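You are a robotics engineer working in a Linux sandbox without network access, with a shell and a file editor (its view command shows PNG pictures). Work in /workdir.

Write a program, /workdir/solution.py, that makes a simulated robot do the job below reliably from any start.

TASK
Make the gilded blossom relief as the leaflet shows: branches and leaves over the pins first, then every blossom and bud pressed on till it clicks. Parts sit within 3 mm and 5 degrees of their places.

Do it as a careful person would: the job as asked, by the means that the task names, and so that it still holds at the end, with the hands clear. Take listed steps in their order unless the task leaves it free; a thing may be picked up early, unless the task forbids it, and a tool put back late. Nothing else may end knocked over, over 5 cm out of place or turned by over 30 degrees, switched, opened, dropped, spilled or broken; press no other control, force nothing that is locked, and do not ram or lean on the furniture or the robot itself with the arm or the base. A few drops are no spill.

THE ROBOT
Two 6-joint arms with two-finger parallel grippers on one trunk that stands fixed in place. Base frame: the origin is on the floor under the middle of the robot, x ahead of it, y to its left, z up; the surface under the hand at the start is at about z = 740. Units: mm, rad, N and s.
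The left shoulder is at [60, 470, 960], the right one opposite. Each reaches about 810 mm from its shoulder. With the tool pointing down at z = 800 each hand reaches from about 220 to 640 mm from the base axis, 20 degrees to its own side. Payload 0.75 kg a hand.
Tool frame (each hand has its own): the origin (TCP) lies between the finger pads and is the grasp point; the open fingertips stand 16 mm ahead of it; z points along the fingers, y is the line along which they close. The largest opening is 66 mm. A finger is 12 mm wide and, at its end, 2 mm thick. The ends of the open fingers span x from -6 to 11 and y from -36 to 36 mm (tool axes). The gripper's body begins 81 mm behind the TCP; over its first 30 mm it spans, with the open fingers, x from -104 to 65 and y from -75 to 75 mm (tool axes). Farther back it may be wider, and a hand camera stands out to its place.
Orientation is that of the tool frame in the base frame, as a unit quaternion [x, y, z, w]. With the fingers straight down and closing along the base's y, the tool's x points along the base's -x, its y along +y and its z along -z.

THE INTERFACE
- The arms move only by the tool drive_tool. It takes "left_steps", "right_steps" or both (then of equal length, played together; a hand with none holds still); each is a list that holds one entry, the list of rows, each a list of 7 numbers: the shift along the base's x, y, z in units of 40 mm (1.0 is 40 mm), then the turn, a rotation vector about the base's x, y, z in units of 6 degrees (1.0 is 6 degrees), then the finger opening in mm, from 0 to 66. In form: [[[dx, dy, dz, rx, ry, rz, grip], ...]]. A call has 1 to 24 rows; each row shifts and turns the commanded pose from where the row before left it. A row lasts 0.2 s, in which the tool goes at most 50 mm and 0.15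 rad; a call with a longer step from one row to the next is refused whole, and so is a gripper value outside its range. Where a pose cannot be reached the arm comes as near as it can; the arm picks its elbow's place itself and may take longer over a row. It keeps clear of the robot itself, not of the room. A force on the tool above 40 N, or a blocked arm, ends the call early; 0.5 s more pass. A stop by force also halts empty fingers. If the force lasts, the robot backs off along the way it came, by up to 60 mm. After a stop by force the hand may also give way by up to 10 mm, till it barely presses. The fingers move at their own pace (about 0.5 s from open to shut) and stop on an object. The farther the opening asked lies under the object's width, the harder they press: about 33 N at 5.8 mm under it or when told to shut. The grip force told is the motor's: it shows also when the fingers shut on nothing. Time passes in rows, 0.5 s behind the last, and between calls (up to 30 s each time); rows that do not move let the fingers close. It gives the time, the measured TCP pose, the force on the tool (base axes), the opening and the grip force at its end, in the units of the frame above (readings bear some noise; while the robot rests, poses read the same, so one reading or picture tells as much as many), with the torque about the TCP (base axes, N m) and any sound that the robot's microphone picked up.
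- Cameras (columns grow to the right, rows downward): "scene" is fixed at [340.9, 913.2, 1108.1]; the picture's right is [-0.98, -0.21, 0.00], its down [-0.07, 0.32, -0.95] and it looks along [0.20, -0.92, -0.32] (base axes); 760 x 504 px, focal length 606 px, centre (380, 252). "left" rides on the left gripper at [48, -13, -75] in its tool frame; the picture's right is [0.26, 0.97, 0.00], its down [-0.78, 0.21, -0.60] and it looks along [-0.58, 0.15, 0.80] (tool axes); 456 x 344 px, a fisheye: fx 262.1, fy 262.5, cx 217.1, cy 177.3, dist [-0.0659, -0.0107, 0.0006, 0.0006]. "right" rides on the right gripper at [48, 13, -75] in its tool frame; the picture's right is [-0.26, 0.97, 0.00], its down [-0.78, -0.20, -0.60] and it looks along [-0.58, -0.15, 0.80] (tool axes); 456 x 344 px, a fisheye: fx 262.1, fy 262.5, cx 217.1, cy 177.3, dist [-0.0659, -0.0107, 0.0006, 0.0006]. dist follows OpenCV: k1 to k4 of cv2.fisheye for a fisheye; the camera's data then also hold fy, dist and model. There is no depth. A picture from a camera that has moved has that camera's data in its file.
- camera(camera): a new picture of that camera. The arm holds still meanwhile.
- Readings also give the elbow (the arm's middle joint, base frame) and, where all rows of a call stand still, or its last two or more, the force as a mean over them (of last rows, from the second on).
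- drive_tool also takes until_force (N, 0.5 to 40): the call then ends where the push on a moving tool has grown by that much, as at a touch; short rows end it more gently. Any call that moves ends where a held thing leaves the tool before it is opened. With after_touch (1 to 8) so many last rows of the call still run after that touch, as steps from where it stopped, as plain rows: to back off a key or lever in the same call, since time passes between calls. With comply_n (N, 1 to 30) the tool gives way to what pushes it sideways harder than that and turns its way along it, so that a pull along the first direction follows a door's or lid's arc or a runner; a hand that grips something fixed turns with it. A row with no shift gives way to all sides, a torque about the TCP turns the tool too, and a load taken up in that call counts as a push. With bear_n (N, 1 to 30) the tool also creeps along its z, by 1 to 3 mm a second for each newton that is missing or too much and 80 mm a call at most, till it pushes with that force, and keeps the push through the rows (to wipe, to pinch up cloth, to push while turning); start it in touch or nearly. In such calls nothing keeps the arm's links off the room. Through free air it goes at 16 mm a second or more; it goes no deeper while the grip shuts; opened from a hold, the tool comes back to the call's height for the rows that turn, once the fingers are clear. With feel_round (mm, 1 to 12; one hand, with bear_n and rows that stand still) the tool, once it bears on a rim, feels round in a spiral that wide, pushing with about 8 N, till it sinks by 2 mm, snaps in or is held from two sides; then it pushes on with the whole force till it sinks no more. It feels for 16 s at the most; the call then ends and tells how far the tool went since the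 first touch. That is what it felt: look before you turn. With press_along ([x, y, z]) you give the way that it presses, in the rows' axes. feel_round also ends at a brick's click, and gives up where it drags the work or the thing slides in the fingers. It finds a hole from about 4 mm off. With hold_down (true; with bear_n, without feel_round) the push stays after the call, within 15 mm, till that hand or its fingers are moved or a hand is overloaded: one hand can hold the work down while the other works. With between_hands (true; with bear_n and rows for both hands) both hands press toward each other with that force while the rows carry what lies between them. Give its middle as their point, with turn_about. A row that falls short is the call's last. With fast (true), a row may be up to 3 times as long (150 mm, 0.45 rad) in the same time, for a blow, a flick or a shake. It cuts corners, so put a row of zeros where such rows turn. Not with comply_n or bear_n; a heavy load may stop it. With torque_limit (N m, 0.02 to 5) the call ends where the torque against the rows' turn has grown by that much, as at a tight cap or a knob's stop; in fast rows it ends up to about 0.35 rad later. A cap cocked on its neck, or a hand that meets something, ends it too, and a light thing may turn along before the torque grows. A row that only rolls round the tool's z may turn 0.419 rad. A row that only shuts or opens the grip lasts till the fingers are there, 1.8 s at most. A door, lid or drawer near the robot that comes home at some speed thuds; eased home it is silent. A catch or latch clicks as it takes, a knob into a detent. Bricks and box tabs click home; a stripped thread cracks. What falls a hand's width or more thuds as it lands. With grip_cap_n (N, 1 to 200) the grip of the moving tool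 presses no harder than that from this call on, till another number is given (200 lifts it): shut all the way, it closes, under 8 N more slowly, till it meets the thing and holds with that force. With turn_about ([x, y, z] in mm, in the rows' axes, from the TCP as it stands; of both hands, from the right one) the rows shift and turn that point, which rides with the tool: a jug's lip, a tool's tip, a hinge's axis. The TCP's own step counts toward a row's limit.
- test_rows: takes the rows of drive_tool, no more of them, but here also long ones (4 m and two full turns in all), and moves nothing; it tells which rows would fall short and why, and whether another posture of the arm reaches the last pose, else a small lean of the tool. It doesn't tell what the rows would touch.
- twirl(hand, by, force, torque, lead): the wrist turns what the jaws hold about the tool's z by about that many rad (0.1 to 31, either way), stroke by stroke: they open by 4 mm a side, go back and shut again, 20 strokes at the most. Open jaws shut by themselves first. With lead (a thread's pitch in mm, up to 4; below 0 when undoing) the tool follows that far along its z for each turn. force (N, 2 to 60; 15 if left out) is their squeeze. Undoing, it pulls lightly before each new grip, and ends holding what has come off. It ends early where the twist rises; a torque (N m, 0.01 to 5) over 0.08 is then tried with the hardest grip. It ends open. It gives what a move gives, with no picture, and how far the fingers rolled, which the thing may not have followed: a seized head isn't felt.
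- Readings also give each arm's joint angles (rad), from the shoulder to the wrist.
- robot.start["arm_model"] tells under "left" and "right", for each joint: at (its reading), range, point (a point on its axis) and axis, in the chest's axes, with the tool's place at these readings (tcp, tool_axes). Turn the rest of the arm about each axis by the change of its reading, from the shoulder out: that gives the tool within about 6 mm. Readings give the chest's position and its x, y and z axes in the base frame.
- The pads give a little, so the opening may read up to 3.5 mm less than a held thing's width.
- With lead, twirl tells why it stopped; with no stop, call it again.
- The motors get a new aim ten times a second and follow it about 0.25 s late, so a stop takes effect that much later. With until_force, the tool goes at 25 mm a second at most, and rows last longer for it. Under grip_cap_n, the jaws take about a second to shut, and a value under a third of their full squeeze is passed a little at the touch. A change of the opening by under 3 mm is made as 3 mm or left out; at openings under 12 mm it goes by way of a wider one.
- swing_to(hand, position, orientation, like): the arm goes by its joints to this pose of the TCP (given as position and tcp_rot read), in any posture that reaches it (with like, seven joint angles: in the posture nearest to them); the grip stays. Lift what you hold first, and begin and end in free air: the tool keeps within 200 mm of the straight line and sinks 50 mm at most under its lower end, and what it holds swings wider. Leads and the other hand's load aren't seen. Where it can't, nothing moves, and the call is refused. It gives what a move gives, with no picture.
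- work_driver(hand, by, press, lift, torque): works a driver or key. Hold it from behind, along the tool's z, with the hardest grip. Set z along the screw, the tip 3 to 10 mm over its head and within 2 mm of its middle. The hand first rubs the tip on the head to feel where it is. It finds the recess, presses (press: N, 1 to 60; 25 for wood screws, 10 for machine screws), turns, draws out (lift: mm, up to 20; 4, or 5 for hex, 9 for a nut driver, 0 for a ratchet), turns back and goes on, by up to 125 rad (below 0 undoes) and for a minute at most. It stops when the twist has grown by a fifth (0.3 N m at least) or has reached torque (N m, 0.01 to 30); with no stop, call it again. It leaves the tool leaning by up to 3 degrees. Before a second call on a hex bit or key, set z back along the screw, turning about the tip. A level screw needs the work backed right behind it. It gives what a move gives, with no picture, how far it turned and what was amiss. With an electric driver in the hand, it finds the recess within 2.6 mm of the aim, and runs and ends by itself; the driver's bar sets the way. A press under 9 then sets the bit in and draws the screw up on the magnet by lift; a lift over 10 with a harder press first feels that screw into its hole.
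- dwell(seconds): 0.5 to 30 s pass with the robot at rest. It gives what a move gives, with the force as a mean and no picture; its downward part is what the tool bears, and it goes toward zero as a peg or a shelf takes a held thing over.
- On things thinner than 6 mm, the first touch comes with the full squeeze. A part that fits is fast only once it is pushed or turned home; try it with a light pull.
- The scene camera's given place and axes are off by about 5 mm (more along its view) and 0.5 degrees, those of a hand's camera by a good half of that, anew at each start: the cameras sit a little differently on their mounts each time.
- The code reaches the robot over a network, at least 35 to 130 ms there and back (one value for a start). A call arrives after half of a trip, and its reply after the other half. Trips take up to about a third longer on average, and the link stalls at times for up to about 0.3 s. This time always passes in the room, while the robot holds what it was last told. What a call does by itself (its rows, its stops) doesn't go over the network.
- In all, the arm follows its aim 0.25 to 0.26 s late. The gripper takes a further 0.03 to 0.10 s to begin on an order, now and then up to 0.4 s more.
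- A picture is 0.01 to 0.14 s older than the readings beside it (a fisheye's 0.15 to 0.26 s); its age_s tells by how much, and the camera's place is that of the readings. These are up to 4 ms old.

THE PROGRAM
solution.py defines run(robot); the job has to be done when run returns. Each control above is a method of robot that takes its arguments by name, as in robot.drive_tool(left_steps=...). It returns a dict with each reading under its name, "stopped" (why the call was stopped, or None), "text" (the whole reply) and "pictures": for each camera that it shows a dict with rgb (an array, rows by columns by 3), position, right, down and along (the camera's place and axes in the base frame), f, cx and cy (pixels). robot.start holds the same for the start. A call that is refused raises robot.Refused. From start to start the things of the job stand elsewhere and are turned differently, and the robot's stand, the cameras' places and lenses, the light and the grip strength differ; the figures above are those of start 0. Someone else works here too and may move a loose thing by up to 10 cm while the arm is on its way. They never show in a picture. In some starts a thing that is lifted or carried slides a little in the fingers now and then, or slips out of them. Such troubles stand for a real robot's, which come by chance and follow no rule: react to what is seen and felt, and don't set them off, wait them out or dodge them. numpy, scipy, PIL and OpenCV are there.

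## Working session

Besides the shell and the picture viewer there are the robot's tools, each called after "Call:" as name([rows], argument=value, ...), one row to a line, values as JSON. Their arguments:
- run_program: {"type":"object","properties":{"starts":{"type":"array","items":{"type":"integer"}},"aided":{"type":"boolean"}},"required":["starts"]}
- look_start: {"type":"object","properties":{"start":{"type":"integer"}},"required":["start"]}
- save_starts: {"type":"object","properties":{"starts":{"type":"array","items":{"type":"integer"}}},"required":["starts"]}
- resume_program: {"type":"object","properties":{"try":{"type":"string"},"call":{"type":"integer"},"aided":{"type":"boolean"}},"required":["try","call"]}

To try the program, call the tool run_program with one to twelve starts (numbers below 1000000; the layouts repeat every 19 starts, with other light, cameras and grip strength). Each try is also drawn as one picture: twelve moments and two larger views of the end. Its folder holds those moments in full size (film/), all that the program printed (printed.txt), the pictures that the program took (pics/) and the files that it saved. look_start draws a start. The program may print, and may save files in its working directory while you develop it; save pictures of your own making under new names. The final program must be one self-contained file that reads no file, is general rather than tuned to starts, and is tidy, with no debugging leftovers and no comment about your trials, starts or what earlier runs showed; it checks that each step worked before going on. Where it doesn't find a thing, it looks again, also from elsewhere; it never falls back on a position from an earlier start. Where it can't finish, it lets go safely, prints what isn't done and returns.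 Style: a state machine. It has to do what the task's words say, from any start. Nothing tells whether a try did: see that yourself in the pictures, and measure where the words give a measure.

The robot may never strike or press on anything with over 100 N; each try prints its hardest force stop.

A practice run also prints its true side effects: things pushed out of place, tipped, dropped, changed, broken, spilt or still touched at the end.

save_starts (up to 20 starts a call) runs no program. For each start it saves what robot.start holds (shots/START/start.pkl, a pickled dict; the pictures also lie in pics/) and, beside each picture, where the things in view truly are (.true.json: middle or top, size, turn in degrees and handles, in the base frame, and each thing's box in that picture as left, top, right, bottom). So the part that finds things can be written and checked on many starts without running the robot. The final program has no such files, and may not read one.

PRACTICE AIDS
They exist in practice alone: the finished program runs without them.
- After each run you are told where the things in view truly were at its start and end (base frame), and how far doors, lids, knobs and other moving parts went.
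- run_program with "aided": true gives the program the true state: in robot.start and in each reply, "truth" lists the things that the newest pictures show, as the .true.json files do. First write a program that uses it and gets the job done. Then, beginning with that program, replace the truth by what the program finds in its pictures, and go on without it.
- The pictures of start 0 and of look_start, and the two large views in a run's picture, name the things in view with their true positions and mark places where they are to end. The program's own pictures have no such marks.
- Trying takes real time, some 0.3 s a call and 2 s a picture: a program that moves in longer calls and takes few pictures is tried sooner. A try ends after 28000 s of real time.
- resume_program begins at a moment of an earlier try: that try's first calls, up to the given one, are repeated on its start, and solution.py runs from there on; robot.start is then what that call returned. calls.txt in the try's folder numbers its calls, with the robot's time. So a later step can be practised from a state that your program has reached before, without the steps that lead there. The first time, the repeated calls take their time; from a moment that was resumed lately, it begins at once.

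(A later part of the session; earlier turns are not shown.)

Call:
run_program(starts=[412,413,414,415,416,417,418,419,420,421,422,423])

```text
start 412: the program ran to its end; ended at 1378 s after 1132 calls; force stops 0; side effects: none; picture: runs/055_start412/film.png
truly, at the start (base frame, mm): gilded panel middle [532.0, 11.0, 758.0], turned -87.0 degrees; thick branch middle [301.0, 255.0, 744.0], turned -133.0 degrees; long branch middle [633.0, 343.0, 744.0], turned -97.0 degrees; forked branch middle [355.0, 453.0, 744.0], turned -73.0 degrees; bent branch middle [494.0, 343.0, 744.0], turned -106.0 degrees; leaf rosette middle [690.0, 172.0, 744.0], turned -71.0 degrees; leaf rosette middle [710.0, 256.0, 744.0], turned -77.0 degrees; leaf rosette middle [581.0, 251.0, 744.0], turned -13.0 degrees; white blossom middle [313.0, -88.0, 747.0], turned -113.0 degrees; white blossom middle [515.0, -270.0, 747.0], turned -64.0 degrees; white blossom middle [663.0, -266.0, 747.0], turned 9.0 degrees; white blossom middle [368.0, -383.0, 747.0], turned -3.0 degrees; white blossom middle [666.0, -207.0, 747.0], turned 71.0 degrees; pink blossom middle [394.0, -231.0, 747.0], turned 59.0 degrees; pink blossom middle [571.0, -336.0, 747.0], turned 89.0 degrees; pink blossom middle [456.0, -201.0, 747.0], turned 95.0 degrees
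truly, at the end (base frame, mm): gilded panel middle [526.0, 5.0, 758.0], turned -92.0 degrees; thick branch middle [468.0, 88.0, 764.0], turned -92.0 degrees; long branch middle [561.0, -59.0, 764.0], turned -92.0 degrees; forked branch middle [554.0, 82.0, 764.0], turned -92.0 degrees; bent branch middle [481.0, -53.0, 764.0], turned -92.0 degrees; leaf rosette middle [522.0, -79.0, 764.0], turned -153.0 degrees; leaf rosette middle [586.0, 23.0, 764.0], turned 148.0 degrees; leaf rosette middle [439.0, 49.0, 764.0], turned -32.0 degrees; white blossom middle [573.0, -72.0, 776.0], turned -92.0 degrees; white blossom middle [492.0, 52.0, 776.0], turned 53.0 degrees; white blossom middle [459.0, 113.0, 776.0], turned 126.0 degrees; white blossom middle [470.0, -17.0, 776.0], turned 52.0 degrees; white blossom middle [583.0, 78.0, 776.0], turned 124.0 degrees; pink blossom middle [533.0, -15.0, 776.0], turned 123.0 degrees; pink blossom middle [524.0, 94.0, 776.0], turned 123.0 degrees; pink blossom middle [609.0, -28.0, 776.0], turned 124.0 degrees
The relief is made.

start 413: the program ran to its end; ended at 1402 s after 1257 calls; force stops 0; side effects: none; picture: runs/055_start413/film.png
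truly, at the start (base frame, mm): gilded panel middle [493.0, 13.0, 758.0], turned -94.0 degrees; thick branch middle [391.0, 279.0, 744.0], turned -111.0 degrees; long branch middle [586.0, 327.0, 744.0], turned -99.0 degrees; forked branch middle [570.0, 451.0, 744.0], turned -86.0 degrees; bent branch middle [536.0, 294.0, 744.0], turned -72.0 degrees; leaf rosette middle [655.0, 188.0, 744.0], turned -76.0 degrees; leaf rosette middle [728.0, 256.0, 744.0], turned -54.0 degrees; leaf rosette middle [727.0, 337.0, 744.0], turned -43.0 degrees; white blossom middle [372.0, -194.0, 747.0], turned -120.0 degrees; white blossom middle [509.0, -275.0, 747.0], turned -41.0 degrees; white blossom middle [666.0, -312.0, 747.0], turned -8.0 degrees; white blossom middle [379.0, -292.0, 747.0], turned -10.0 degrees; white blossom middle [650.0, -190.0, 747.0], turned 6.0 degrees; pink blossom middle [443.0, -239.0, 747.0], turned 69.0 degrees; pink blossom middle [439.0, -299.0, 747.0], turned 81.0 degrees; pink blossom middle [669.0, -104.0, 747.0], turned 137.0 degrees
truly, at the end (base frame, mm): gilded panel middle [492.0, -4.0, 758.0], turned -93.0 degrees; thick branch middle [435.0, 79.0, 764.0], turned -93.0 degrees; long branch middle [527.0, -69.0, 764.0], turned -93.0 degrees; forked branch middle [521.0, 72.0, 764.0], turned -93.0 degrees; bent branch middle [446.0, -63.0, 764.0], turned -93.0 degrees; leaf rosette middle [487.0, -89.0, 764.0], turned -153.0 degrees; leaf rosette middle [406.0, 40.0, 764.0], turned -152.0 degrees; white blossom middle [436.0, -27.0, 776.0], turned -94.0 degrees; white blossom middle [459.0, 42.0, 776.0], turned 51.0 degrees; white blossom middle [427.0, 104.0, 776.0], turned 51.0 degrees; white blossom middle [538.0, -82.0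, 776.0], turned 50.0 degrees; white blossom middle [550.0, 68.0, 776.0], turned 50.0 degrees; pink blossom middle [499.0, -25.0, 776.0], turned -165.0 degrees; pink blossom middle [534.0, 119.0, 776.0], turned -165.0 degrees; pink blossom middle [437.0, -92.0, 776.0], turned -95.0 degrees; pink blossom middle [491.0, 84.0, 776.0], turned -167.0 degrees
The relief is made.

start 414: the program ran to its end; ended at 1321 s after 1124 calls; force stops 0; side effects: none; picture: runs/055_start414/film.png
truly, at the start (base frame, mm): gilded panel middle [539.0, 13.0, 758.0], turned -88.0 degrees; thick branch middle [327.0, 253.0, 744.0], turned -98.0 degrees; long branch middle [629.0, 347.0, 744.0], turned -98.0 degrees; forked branch middle [379.0, 449.0, 744.0], turned -62.0 degrees; bent branch middle [484.0, 282.0, 744.0], turned -100.0 degrees; leaf rosette middle [672.0, 208.0, 744.0], turned -73.0 degrees; leaf rosette middle [725.0, 273.0, 744.0], turned -33.0 degrees; leaf rosette middle [586.0, 253.0, 744.0], turned -50.0 degrees; white blossom middle [453.0, -181.0, 747.0], turned -101.0 degrees; white blossom middle [511.0, -254.0, 747.0], turned -47.0 degrees; white blossom middle [644.0, -343.0, 747.0], turned -36.0 degrees; white blossom middle [375.0, -384.0, 747.0], turned 12.0 degrees; white blossom middle [642.0, -216.0, 747.0], turned 15.0 degrees; pink blossom middle [362.0, -279.0, 747.0], turned 92.0 degrees; pink blossom middle [493.0, -350.0, 747.0], turned 100.0 degrees; pink blossom middle [580.0, -193.0, 747.0], turned 114.0 degrees
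truly, at the end (base frame, mm): gilded panel middle [531.0, 2.0, 758.0], turned -90.0 degrees; thick branch middle [471.0, 82.0, 764.0], turned -90.0 degrees; long branch middle [569.0, -61.0, 764.0], turned -90.0 degrees; forked branch middle [556.0, 79.0, 764.0], turned -90.0 degrees; bent branch middle [488.0, -58.0, 764.0], turned -90.0 degrees; leaf rosette middle [590.0, 22.0, 764.0], turned -89.0 degrees; leaf rosette middle [443.0, 42.0, 764.0], turned -30.0 degrees; white blossom middle [581.0, -74.0, 776.0], turned -18.0 degrees; white blossom middle [496.0, 47.0, 776.0], turned 54.0 degrees; white blossom middle [461.0, 107.0, 776.0], turned 55.0 degrees; white blossom middle [476.0, -23.0, 776.0], turned 53.0 degrees; white blossom middle [586.0, 77.0, 776.0], turned 55.0 degrees; pink blossom middle [480.0, -88.0, 776.0], turned -162.0 degrees; pink blossom middle [539.0, -18.0, 776.0], turned -163.0 degrees; pink blossom middle [567.0, 127.0, 776.0], turned -162.0 degrees; pink blossom middle [526.0, 90.0, 776.0], turned 125.0 degrees
The relief is made.

start 415: the program ran to its end; ended at 1347 s after 1146 calls; force stops 0; side effects: none; picture: runs/055_start415/film.png
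truly, at the start (base frame, mm): gilded panel middle [505.0, 29.0, 758.0], turned -82.0 degrees; thick branch middle [400.0, 292.0, 744.0], turned -112.0 degrees; long branch middle [646.0, 325.0, 744.0], turned -109.0 degrees; forked branch middle [381.0, 477.0, 744.0], turned -88.0 degrees; bent branch middle [527.0, 293.0, 744.0], turned -93.0 degrees; leaf rosette middle [678.0, 155.0, 744.0], turned -73.0 degrees; leaf rosette middle [703.0, 254.0, 744.0], turned -90.0 degrees; leaf rosette middle [735.0, 374.0, 744.0], turned -33.0 degrees; white blossom middle [327.0, -88.0, 747.0], turned -110.0 degrees; white blossom middle [430.0, -204.0, 747.0], turned -56.0 degrees; white blossom middle [607.0, -305.0, 747.0], turned -35.0 degrees; white blossom middle [322.0, -378.0, 747.0], turned 16.0 degrees; white blossom middle [682.0, -172.0, 747.0], turned 62.0 degrees; pink blossom middle [389.0, -277.0, 747.0], turned 83.0 degrees; pink blossom middle [503.0, -257.0, 747.0], turned 110.0 degrees; pink blossom middle [575.0, -173.0, 747.0], turned 136.0 degrees
truly, at the end (base frame, mm): gilded panel middle [502.0, 20.0, 758.0], turned -84.0 degrees; thick branch middle [434.0, 94.0, 764.0], turned -84.0 degrees; long branch middle [547.0, -39.0, 764.0], turned -84.0 degrees; forked branch middle [520.0, 100.0, 764.0], turned -84.0 degrees; bent branch middle [466.0, -44.0, 764.0], turned -84.0 degrees; leaf rosette middle [510.0, -65.0, 764.0], turned -145.0 degrees; leaf rosette middle [559.0, 46.0, 764.0], turned -143.0 degrees; leaf rosette middle [411.0, 51.0, 764.0], turned -143.0 degrees; white blossom middle [450.0, -10.0, 776.0], turned -84.0 degrees; white blossom middle [463.0, 62.0, 776.0], turned -12.0 degrees; white blossom middle [422.0,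 118.0, 776.0], turned 62.0 degrees; white blossom middle [549.0, 100.0, 776.0], turned -156.0 degrees; pink blossom middle [488.0, 107.0, 776.0], turned 132.0 degrees; pink blossom middle [525.0, 148.0, 776.0], turned -156.0 degrees; pink blossom middle [590.0, -1.0, 776.0], turned -156.0 degrees; pink blossom middle [512.0, 1.0, 776.0], turned -85.0 degrees
The relief is made.

start 416: the program ran to its end; ended at 1395 s after 1170 calls; force stops 0; side effects: none; picture: runs/055_start416/film.png
truly, at the start (base frame, mm): gilded panel middle [554.0, 19.0, 758.0], turned -85.0 degrees; thick branch middle [341.0, 248.0, 744.0], turned -106.0 degrees; long branch middle [613.0, 306.0, 744.0], turned -105.0 degrees; forked branch middle [391.0, 416.0, 744.0], turned -66.0 degrees; bent branch middle [515.0, 296.0, 744.0], turned -94.0 degrees; leaf rosette middle [695.0, 224.0, 744.0], turned -101.0 degrees; leaf rosette middle [713.0, 287.0, 744.0], turned -76.0 degrees; leaf rosette middle [741.0, 372.0, 744.0], turned -53.0 degrees; white blossom middle [400.0, -158.0, 747.0], turned -91.0 degrees; white blossom middle [503.0, -258.0, 747.0], turned -49.0 degrees; white blossom middle [650.0, -295.0, 747.0], turned -58.0 degrees; white blossom middle [416.0, -332.0, 747.0], turned 12.0 degrees; white blossom middle [672.0, -200.0, 747.0], turned 45.0 degrees; pink blossom middle [333.0, -230.0, 747.0], turned 89.0 degrees; pink blossom middle [508.0, -322.0, 747.0], turned 66.0 degrees; pink blossom middle [598.0, -180.0, 747.0], turned 102.0 degrees
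truly, at the end (base frame, mm): gilded panel middle [544.0, 15.0, 758.0], turned -86.0 degrees; thick branch middle [478.0, 91.0, 764.0], turned -86.0 degrees; long branch middle [586.0, -46.0, 764.0], turned -86.0 degrees; forked branch middle [564.0, 94.0, 764.0], turned -86.0 degrees; bent branch middle [505.0, -48.0, 764.0], turned -86.0 degrees; leaf rosette middle [602.0, 38.0, 764.0], turned -146.0 degrees; leaf rosette middle [454.0, 49.0, 764.0], turned 154.0 degrees; leaf rosette middle [549.0, -70.0, 764.0], turned -146.0 degrees; white blossom middle [506.0, 57.0, 776.0], turned -13.0 degrees; white blossom middle [599.0, -57.0, 776.0], turned 57.0 degrees; white blossom middle [594.0, 93.0, 776.0], turned -13.0 degrees; white blossom middle [491.0, -14.0, 776.0], turned 57.0 degrees; white blossom middle [467.0, 115.0, 776.0], turned 130.0 degrees; pink blossom middle [553.0, -5.0, 776.0], turned 129.0 degrees; pink blossom middle [533.0, 102.0, 776.0], turned 56.0 degrees; pink blossom middle [631.0, -10.0, 776.0], turned 130.0 degrees
The relief is made.

start 417: the program ran to its end; ended at 1308 s after 1091 calls; force stops 0; side effects: none; picture: runs/055_start417/film.png
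truly, at the start (base frame, mm): gilded panel middle [486.0, 1.0, 758.0], turned -87.0 degrees; thick branch middle [412.0, 289.0, 744.0], turned -144.0 degrees; long branch middle [604.0, 288.0, 744.0], turned -132.0 degrees; forked branch middle [376.0, 452.0, 744.0], turned -114.0 degrees; bent branch middle [565.0, 342.0, 744.0], turned -114.0 degrees; leaf rosette middle [708.0, 175.0, 744.0], turned -115.0 degrees; leaf rosette middle [695.0, 292.0, 744.0], turned -58.0 degrees; leaf rosette middle [701.0, 391.0, 744.0], turned -79.0 degrees; white blossom middle [331.0, -71.0, 747.0], turned -75.0 degrees; white blossom middle [516.0, -256.0, 747.0], turned -68.0 degrees; white blossom middle [630.0, -292.0, 747.0], turned -35.0 degrees; white blossom middle [343.0, -418.0, 747.0], turned -4.0 degrees; white blossom middle [638.0, -207.0, 747.0], turned 20.0 degrees; pink blossom middle [453.0, -284.0, 747.0], turned 92.0 degrees; pink blossom middle [401.0, -260.0, 747.0], turned 90.0 degrees; pink blossom middle [647.0, -128.0, 747.0], turned 110.0 degrees
truly, at the end (base frame, mm): gilded panel middle [485.0, -4.0, 758.0], turned -91.0 degrees; thick branch middle [426.0, 77.0, 764.0], turned -91.0 degrees; long branch middle [523.0, -68.0, 764.0], turned -91.0 degrees; forked branch middle [511.0, 73.0, 764.0], turned -91.0 degrees; bent branch middle [442.0, -64.0, 764.0], turned -91.0 degrees; leaf rosette middle [484.0, -89.0, 764.0], turned -151.0 degrees; leaf rosette middle [398.0, 36.0, 764.0], turned -150.0 degrees; leaf rosette middle [545.0, 15.0, 764.0], turned -90.0 degrees; white blossom middle [451.0, 41.0, 776.0], turned -19.0 degrees; white blossom middle [535.0, -80.0, 776.0], turned -19.0 degrees; white blossom middle [417.0, 102.0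, 776.0], turned 55.0 degrees; white blossom middle [430.0, -29.0, 776.0], turned 53.0 degrees; white blossom middle [541.0, 70.0, 776.0], turned 54.0 degrees; pink blossom middle [481.0, 84.0, 776.0], turned 53.0 degrees; pink blossom middle [434.0, -94.0, 776.0], turned -162.0 degrees; pink blossom middle [523.0, 120.0, 776.0], turned 126.0 degrees
The relief is made.

start 418: the program ran to its end; ended at 1337 s after 1125 calls; force stops 0; side effects: none; picture: runs/055_start418/film.png
truly, at the start (base frame, mm): gilded panel middle [536.0, -75.0, 758.0], turned -91.0 degrees; thick branch middle [387.0, 198.0, 744.0], turned -126.0 degrees; long branch middle [606.0, 191.0, 744.0], turned -132.0 degrees; forked branch middle [356.0, 370.0, 744.0], turned -98.0 degrees; bent branch middle [528.0, 211.0, 744.0], turned -83.0 degrees; leaf rosette middle [620.0, 125.0, 744.0], turned -111.0 degrees; leaf rosette middle [696.0, 197.0, 744.0], turned -66.0 degrees; leaf rosette middle [710.0, 306.0, 744.0], turned 0.0 degrees; white blossom middle [366.0, -298.0, 747.0], turned -85.0 degrees; white blossom middle [505.0, -373.0, 747.0], turned -57.0 degrees; white blossom middle [579.0, -425.0, 747.0], turned -44.0 degrees; white blossom middle [502.0, -548.0, 747.0], turned -11.0 degrees; white blossom middle [736.0, -284.0, 747.0], turned 12.0 degrees; pink blossom middle [442.0, -322.0, 747.0], turned 53.0 degrees; pink blossom middle [395.0, -411.0, 747.0], turned 94.0 degrees; pink blossom middle [614.0, -294.0, 747.0], turned 122.0 degrees
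truly, at the end (base frame, mm): gilded panel middle [520.0, -74.0, 758.0], turned -92.0 degrees; thick branch middle [462.0, 9.0, 764.0], turned -92.0 degrees; long branch middle [556.0, -138.0, 764.0], turned -92.0 degrees; forked branch middle [548.0, 3.0, 764.0], turned -92.0 degrees; bent branch middle [475.0, -132.0, 764.0], turned -92.0 degrees; leaf rosette middle [434.0, -31.0, 764.0], turned -152.0 degrees; leaf rosette middle [516.0, -159.0, 764.0], turned -152.0 degrees; leaf rosette middle [580.0, -56.0, 764.0], turned -33.0 degrees; white blossom middle [464.0, -97.0, 776.0], turned -20.0 degrees; white blossom middle [487.0, -27.0, 776.0], turned 53.0 degrees; white blossom middle [454.0, 34.0, 776.0], turned 54.0 degrees; white blossom middle [567.0, -150.0, 776.0], turned 123.0 degrees; white blossom middle [578.0, -1.0, 776.0], turned 52.0 degrees; pink blossom middle [467.0, -162.0, 776.0], turned 124.0 degrees; pink blossom middle [518.0, 14.0, 776.0], turned 124.0 degrees; pink blossom middle [604.0, -107.0, 776.0], turned -165.0 degrees
The relief is made.

start 419: the program ran to its end; ended at 1292 s after 1118 calls; force stops 0; side effects: none; picture: runs/055_start419/film.png
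truly, at the start (base frame, mm): gilded panel middle [514.0, 31.0, 758.0], turned -76.0 degrees; thick branch middle [413.0, 306.0, 744.0], turned -114.0 degrees; long branch middle [595.0, 317.0, 744.0], turned -124.0 degrees; forked branch middle [472.0, 494.0, 744.0], turned -48.0 degrees; bent branch middle [517.0, 322.0, 744.0], turned -93.0 degrees; leaf rosette middle [701.0, 186.0, 744.0], turned -89.0 degrees; leaf rosette middle [639.0, 240.0, 744.0], turned -98.0 degrees; leaf rosette middle [715.0, 268.0, 744.0], turned -63.0 degrees; white blossom middle [396.0, -201.0, 747.0], turned -76.0 degrees; white blossom middle [519.0, -263.0, 747.0], turned -46.0 degrees; white blossom middle [456.0, -198.0, 747.0], turned -67.0 degrees; white blossom middle [326.0, -405.0, 747.0], turned 39.0 degrees; white blossom middle [682.0, -204.0, 747.0], turned 34.0 degrees; pink blossom middle [460.0, -307.0, 747.0], turned 60.0 degrees; pink blossom middle [530.0, -355.0, 747.0], turned 98.0 degrees; pink blossom middle [575.0, -175.0, 747.0], turned 114.0 degrees
truly, at the end (base frame, mm): gilded panel middle [510.0, 27.0, 758.0], turned -83.0 degrees; thick branch middle [440.0, 99.0, 764.0], turned -83.0 degrees; long branch middle [556.0, -30.0, 764.0], turned -83.0 degrees; forked branch middle [525.0, 107.0, 764.0], turned -83.0 degrees; bent branch middle [476.0, -39.0, 764.0], turned -83.0 degrees; leaf rosette middle [521.0, -57.0, 764.0], turned -143.0 degrees; leaf rosette middle [567.0, 54.0, 764.0], turned -142.0 degrees; leaf rosette middle [418.0, 55.0, 764.0], turned 158.0 degrees; white blossom middle [570.0, -41.0, 776.0], turned -11.0 degrees; white blossom middle [427.0, 122.0, 776.0], turned 62.0 degrees; white blossom middle [459.0, -5.0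, 776.0], turned -11.0 degrees; white blossom middle [470.0, 67.0, 776.0], turned 133.0 degrees; white blossom middle [555.0, 109.0, 776.0], turned 60.0 degrees; pink blossom middle [472.0, -69.0, 776.0], turned 133.0 degrees; pink blossom middle [598.0, 8.0, 776.0], turned 134.0 degrees; pink blossom middle [530.0, 156.0, 776.0], turned 133.0 degrees
The relief is made.

start 420: the program ran to its end; ended at 2212 s after 1576 calls; force stops 0; side effects: none; picture: runs/055_start420/film.png
truly, at the start (base frame, mm): gilded panel middle [550.0, 16.0, 758.0], turned -92.0 degrees; thick branch middle [382.0, 278.0, 744.0], turned -149.0 degrees; long branch middle [622.0, 291.0, 744.0], turned -122.0 degrees; forked branch middle [441.0, 474.0, 744.0], turned -101.0 degrees; bent branch middle [510.0, 308.0, 744.0], turned -85.0 degrees; leaf rosette middle [696.0, 214.0, 744.0], turned -89.0 degrees; leaf rosette middle [686.0, 289.0, 744.0], turned -63.0 degrees; leaf rosette middle [680.0, 388.0, 744.0], turned -32.0 degrees; white blossom middle [355.0, -162.0, 747.0], turned -67.0 degrees; white blossom middle [447.0, -190.0, 747.0], turned -29.0 degrees; white blossom middle [502.0, -255.0, 747.0], turned -4.0 degrees; white blossom middle [428.0, -422.0, 747.0], turned -25.0 degrees; white blossom middle [642.0, -221.0, 747.0], turned 20.0 degrees; pink blossom middle [440.0, -249.0, 747.0], turned 65.0 degrees; pink blossom middle [564.0, -309.0, 747.0], turned 107.0 degrees; pink blossom middle [576.0, -219.0, 747.0], turned 109.0 degrees
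truly, at the end (base frame, mm): gilded panel middle [538.0, 8.0, 758.0], turned -96.0 degrees; thick branch middle [486.0, 94.0, 764.0], turned -96.0 degrees; long branch middle [571.0, -59.0, 764.0], turned -96.0 degrees; forked branch middle [571.0, 82.0, 764.0], turned -96.0 degrees; bent branch middle [490.0, -48.0, 764.0], turned -96.0 degrees; leaf rosette middle [530.0, -77.0, 764.0], turned -156.0 degrees; leaf rosette middle [455.0, 56.0, 764.0], turned 144.0 degrees; leaf rosette middle [599.0, 22.0, 764.0], turned -95.0 degrees; white blossom middle [508.0, 56.0, 776.0], turned -24.0 degrees; white blossom middle [581.0, -72.0, 776.0], turned 48.0 degrees; white blossom middle [479.0, 119.0, 776.0], turned 49.0 degrees; white blossom middle [481.0, -12.0, 776.0], turned 48.0 degrees; white blossom middle [601.0, 77.0, 776.0], turned 50.0 degrees; pink blossom middle [544.0, -13.0, 776.0], turned 120.0 degrees; pink blossom middle [620.0, -30.0, 776.0], turned 121.0 degrees; pink blossom middle [542.0, 96.0, 776.0], turned 120.0 degrees
The relief is made.

start 421: the program ran to its end; ended at 1514 s after 1282 calls; force stops 1, the hardest at 41 N; side effects: none; picture: runs/055_start421/film.png
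truly, at the start (base frame, mm): gilded panel middle [549.0, 2.0, 758.0], turned -90.0 degrees; thick branch middle [470.0, 272.0, 744.0], turned -101.0 degrees; long branch middle [631.0, 319.0, 744.0], turned -113.0 degrees; forked branch middle [503.0, 479.0, 744.0], turned -71.0 degrees; bent branch middle [404.0, 299.0, 744.0], turned -102.0 degrees; leaf rosette middle [634.0, 207.0, 744.0], turned -76.0 degrees; leaf rosette middle [729.0, 231.0, 744.0], turned -71.0 degrees; leaf rosette middle [674.0, 308.0, 744.0], turned -75.0 degrees; white blossom middle [341.0, -80.0, 747.0], turned -120.0 degrees; white blossom middle [532.0, -265.0, 747.0], turned -63.0 degrees; white blossom middle [687.0, -340.0, 747.0], turned -60.0 degrees; white blossom middle [396.0, -397.0, 747.0], turned -32.0 degrees; white blossom middle [644.0, -228.0, 747.0], turned 36.0 degrees; pink blossom middle [372.0, -168.0, 747.0], turned 45.0 degrees; pink blossom middle [580.0, -326.0, 747.0], turned 83.0 degrees; pink blossom middle [582.0, -206.0, 747.0], turned 122.0 degrees
truly, at the end (base frame, mm): gilded panel middle [545.0, -5.0, 758.0], turned -94.0 degrees; thick branch middle [490.0, 80.0, 764.0], turned -94.0 degrees; long branch middle [578.0, -70.0, 764.0], turned -94.0 degrees; forked branch middle [576.0, 71.0, 764.0], turned -94.0 degrees; bent branch middle [498.0, -62.0, 764.0], turned -94.0 degrees; leaf rosette middle [605.0, 10.0, 764.0], turned -103.0 degrees; leaf rosette middle [538.0, -89.0, 764.0], turned -154.0 degrees; leaf rosette middle [460.0, 42.0, 764.0], turned 145.0 degrees; white blossom middle [513.0, 42.0, 776.0], turned -93.0 degrees; white blossom middle [488.0, -26.0, 776.0], turned -23.0 degrees; white blossom middle [605.0, 66.0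, 776.0], turned -94.0 degrees; white blossom middle [589.0, -83.0, 776.0], turned 50.0 degrees; white blossom middle [483.0, 105.0, 776.0], turned 124.0 degrees; pink blossom middle [627.0, -41.0, 776.0], turned 50.0 degrees; pink blossom middle [546.0, 83.0, 776.0], turned 122.0 degrees; pink blossom middle [590.0, 117.0, 776.0], turned -166.0 degrees
The relief is made.

start 422: the program ran to its end; ended at 1348 s after 1169 calls; force stops 0; side effects: none; picture: runs/055_start422/film.png
truly, at the start (base frame, mm): gilded panel middle [496.0, 16.0, 758.0], turned -96.0 degrees; thick branch middle [407.0, 276.0, 744.0], turned -118.0 degrees; long branch middle [623.0, 295.0, 744.0], turned -136.0 degrees; forked branch middle [408.0, 445.0, 744.0], turned -94.0 degrees; bent branch middle [582.0, 341.0, 744.0], turned -101.0 degrees; leaf rosette middle [660.0, 167.0, 744.0], turned -67.0 degrees; leaf rosette middle [675.0, 239.0, 744.0], turned -73.0 degrees; leaf rosette middle [709.0, 382.0, 744.0], turned -25.0 degrees; white blossom middle [449.0, -183.0, 747.0], turned -91.0 degrees; white blossom middle [512.0, -266.0, 747.0], turned -64.0 degrees; white blossom middle [656.0, -364.0, 747.0], turned -33.0 degrees; white blossom middle [329.0, -276.0, 747.0], turned 10.0 degrees; white blossom middle [574.0, -262.0, 747.0], turned 33.0 degrees; pink blossom middle [449.0, -246.0, 747.0], turned 36.0 degrees; pink blossom middle [562.0, -341.0, 747.0], turned 79.0 degrees; pink blossom middle [647.0, -185.0, 747.0], turned 128.0 degrees
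truly, at the end (base frame, mm): gilded panel middle [498.0, 2.0, 758.0], turned -90.0 degrees; thick branch middle [438.0, 84.0, 764.0], turned -90.0 degrees; long branch middle [535.0, -61.0, 764.0], turned -90.0 degrees; forked branch middle [524.0, 80.0, 764.0], turned -90.0 degrees; bent branch middle [455.0, -57.0, 764.0], turned -90.0 degrees; leaf rosette middle [496.0, -82.0, 764.0], turned -150.0 degrees; leaf rosette middle [410.0, 43.0, 764.0], turned -149.0 degrees; leaf rosette middle [557.0, 22.0, 764.0], turned -92.0 degrees; white blossom middle [547.0, -73.0, 776.0], turned -18.0 degrees; white blossom middle [463.0, 48.0, 776.0], turned 54.0 degrees; white blossom middle [553.0, 77.0, 776.0], turned -19.0 degrees; white blossom middle [443.0, -22.0, 776.0], turned 54.0 degrees; white blossom middle [428.0, 108.0, 776.0], turned 127.0 degrees; pink blossom middle [447.0, -87.0, 776.0], turned 126.0 degrees; pink blossom middle [493.0, 91.0, 776.0], turned 126.0 degrees; pink blossom middle [535.0, 127.0, 776.0], turned 127.0 degrees
The relief is made.

start 423: the program ran to its end; ended at 1409 s after 1201 calls; force stops 0; side effects: none; picture: runs/055_start423/film.png
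truly, at the start (base frame, mm): gilded panel middle [496.0, 37.0, 758.0], turned -83.0 degrees; thick branch middle [438.0, 298.0, 744.0], turned -114.0 degrees; long branch middle [595.0, 317.0, 744.0], turned -124.0 degrees; forked branch middle [489.0, 496.0, 744.0], turned -77.0 degrees; bent branch middle [527.0, 316.0, 744.0], turned -98.0 degrees; leaf rosette middle [669.0, 215.0, 744.0], turned -109.0 degrees; leaf rosette middle [664.0, 294.0, 744.0], turned -79.0 degrees; leaf rosette middle [724.0, 319.0, 744.0], turned -68.0 degrees; white blossom middle [319.0, -79.0, 747.0], turned -103.0 degrees; white blossom middle [511.0, -262.0, 747.0], turned -49.0 degrees; white blossom middle [711.0, -226.0, 747.0], turned -56.0 degrees; white blossom middle [320.0, -296.0, 747.0], turned -24.0 degrees; white blossom middle [649.0, -183.0, 747.0], turned 34.0 degrees; pink blossom middle [416.0, -191.0, 747.0], turned 72.0 degrees; pink blossom middle [515.0, -375.0, 747.0], turned 117.0 degrees; pink blossom middle [569.0, -198.0, 747.0], turned 123.0 degrees
truly, at the end (base frame, mm): gilded panel middle [571.0, 20.0, 758.0], turned -79.0 degrees; thick branch middle [496.0, 88.0, 764.0], turned -79.0 degrees; long branch middle [620.0, -34.0, 764.0], turned -79.0 degrees; forked branch middle [581.0, 101.0, 764.0], turned -79.0 degrees; bent branch middle [540.0, -47.0, 764.0], turned -79.0 degrees; leaf rosette middle [477.0, 43.0, 764.0], turned -79.0 degrees; leaf rosette middle [625.0, 51.0, 764.0], turned -139.0 degrees; leaf rosette middle [586.0, -63.0, 764.0], turned -140.0 degrees; white blossom middle [521.0, -15.0, 776.0], turned -79.0 degrees; white blossom middle [528.0, 58.0, 776.0], turned 66.0 degrees; white blossom middle [611.0,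 104.0, 776.0], turned 65.0 degrees; white blossom middle [482.0, 110.0, 776.0], turned 138.0 degrees; pink blossom middle [538.0, -78.0, 776.0], turned 136.0 degrees; pink blossom middle [660.0, 7.0, 776.0], turned 137.0 degrees; pink blossom middle [549.0, 106.0, 776.0], turned 136.0 degrees; pink blossom middle [583.0, 150.0, 776.0], turned -150.0 degrees
The relief is made.
```

```bash
cd /workdir/runs; ls 055_start421 055_start421/film; cat 055_start421/printed.txt; grep -n -i "stop\|force" 055_start421/calls.txt | head; tail -60 055_start421/calls.txt | cut -c1-200
```

```text
055_start421:
calls.txt
film
film.png
pics
printed.txt
solution.py

055_start421/film:
00_0s.png
01_50s.png
02_103s.png
03_167s.png
04_234s.png
05_361s.png
06_495s.png
07_726s.png
08_858s.png
09_1057s.png
10_1234s.png
11_1514s.png
The relief is made.
1223 1427.2 s camera
1224 1428.0 s drive_tool
1225 1433.6 s drive_tool
1226 1434.3 s drive_tool
1227 1436.3 s drive_tool
1228 1437.4 s drive_tool
1229 1438.2 s drive_tool
1230 1439.8 s drive_tool
1231 1441.6 s drive_tool
1232 1443.4 s drive_tool
1233 1444.9 s drive_tool
1234 1446.7 s drive_tool
1235 1448.3 s drive_tool
1236 1449.3 s drive_tool
1237 1450.5 s drive_tool
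1238 1451.7 s drive_tool
1239 1452.9 s drive_tool
1240 1458.3 s drive_tool
1241 1459.5 s drive_tool
1242 1459.5 s camera
1243 1460.3 s drive_tool
1244 1461.7 s drive_tool
1245 1461.7 s camera
1246 1462.5 s drive_tool
1247 1465.3 s drive_tool
1248 1467.2 s drive_tool
1249 1468.4 s drive_tool
1250 1469.2 s drive_tool
1251 1470.7 s drive_tool
1252 1472.3 s drive_tool
1253 1474.1 s drive_tool
1254 1475.9 s drive_tool
1255 1477.5 s drive_tool
1256 1479.0 s drive_tool
1257 1480.2 s drive_tool
1258 1481.4 s drive_tool
1259 1482.6 s drive_tool
1260 1483.8 s drive_tool
1261 1485.5 s drive_tool
1262 1485.7 s camera
1263 1486.5 s drive_tool
1264 1487.8 s drive_tool
1265 1487.9 s camera
1266 1488.7 s drive_tool
1267 1491.2 s drive_tool
1268 1493.4 s drive_tool
1269 1494.5 s drive_tool
1270 1495.5 s drive_tool
1271 1497.1 s drive_tool
1272 1498.4 s drive_tool
1273 1500.0 s drive_tool
1274 1501.8 s drive_tool
1275 1503.2 s drive_tool
1276 1504.3 s drive_tool
1277 1505.5 s drive_tool
1278 1506.7 s drive_tool
1279 1508.7 s drive_tool
1280 1508.7 s camera
1281 1509.5 s drive_tool
1282 1514.3 s drive_tool
```

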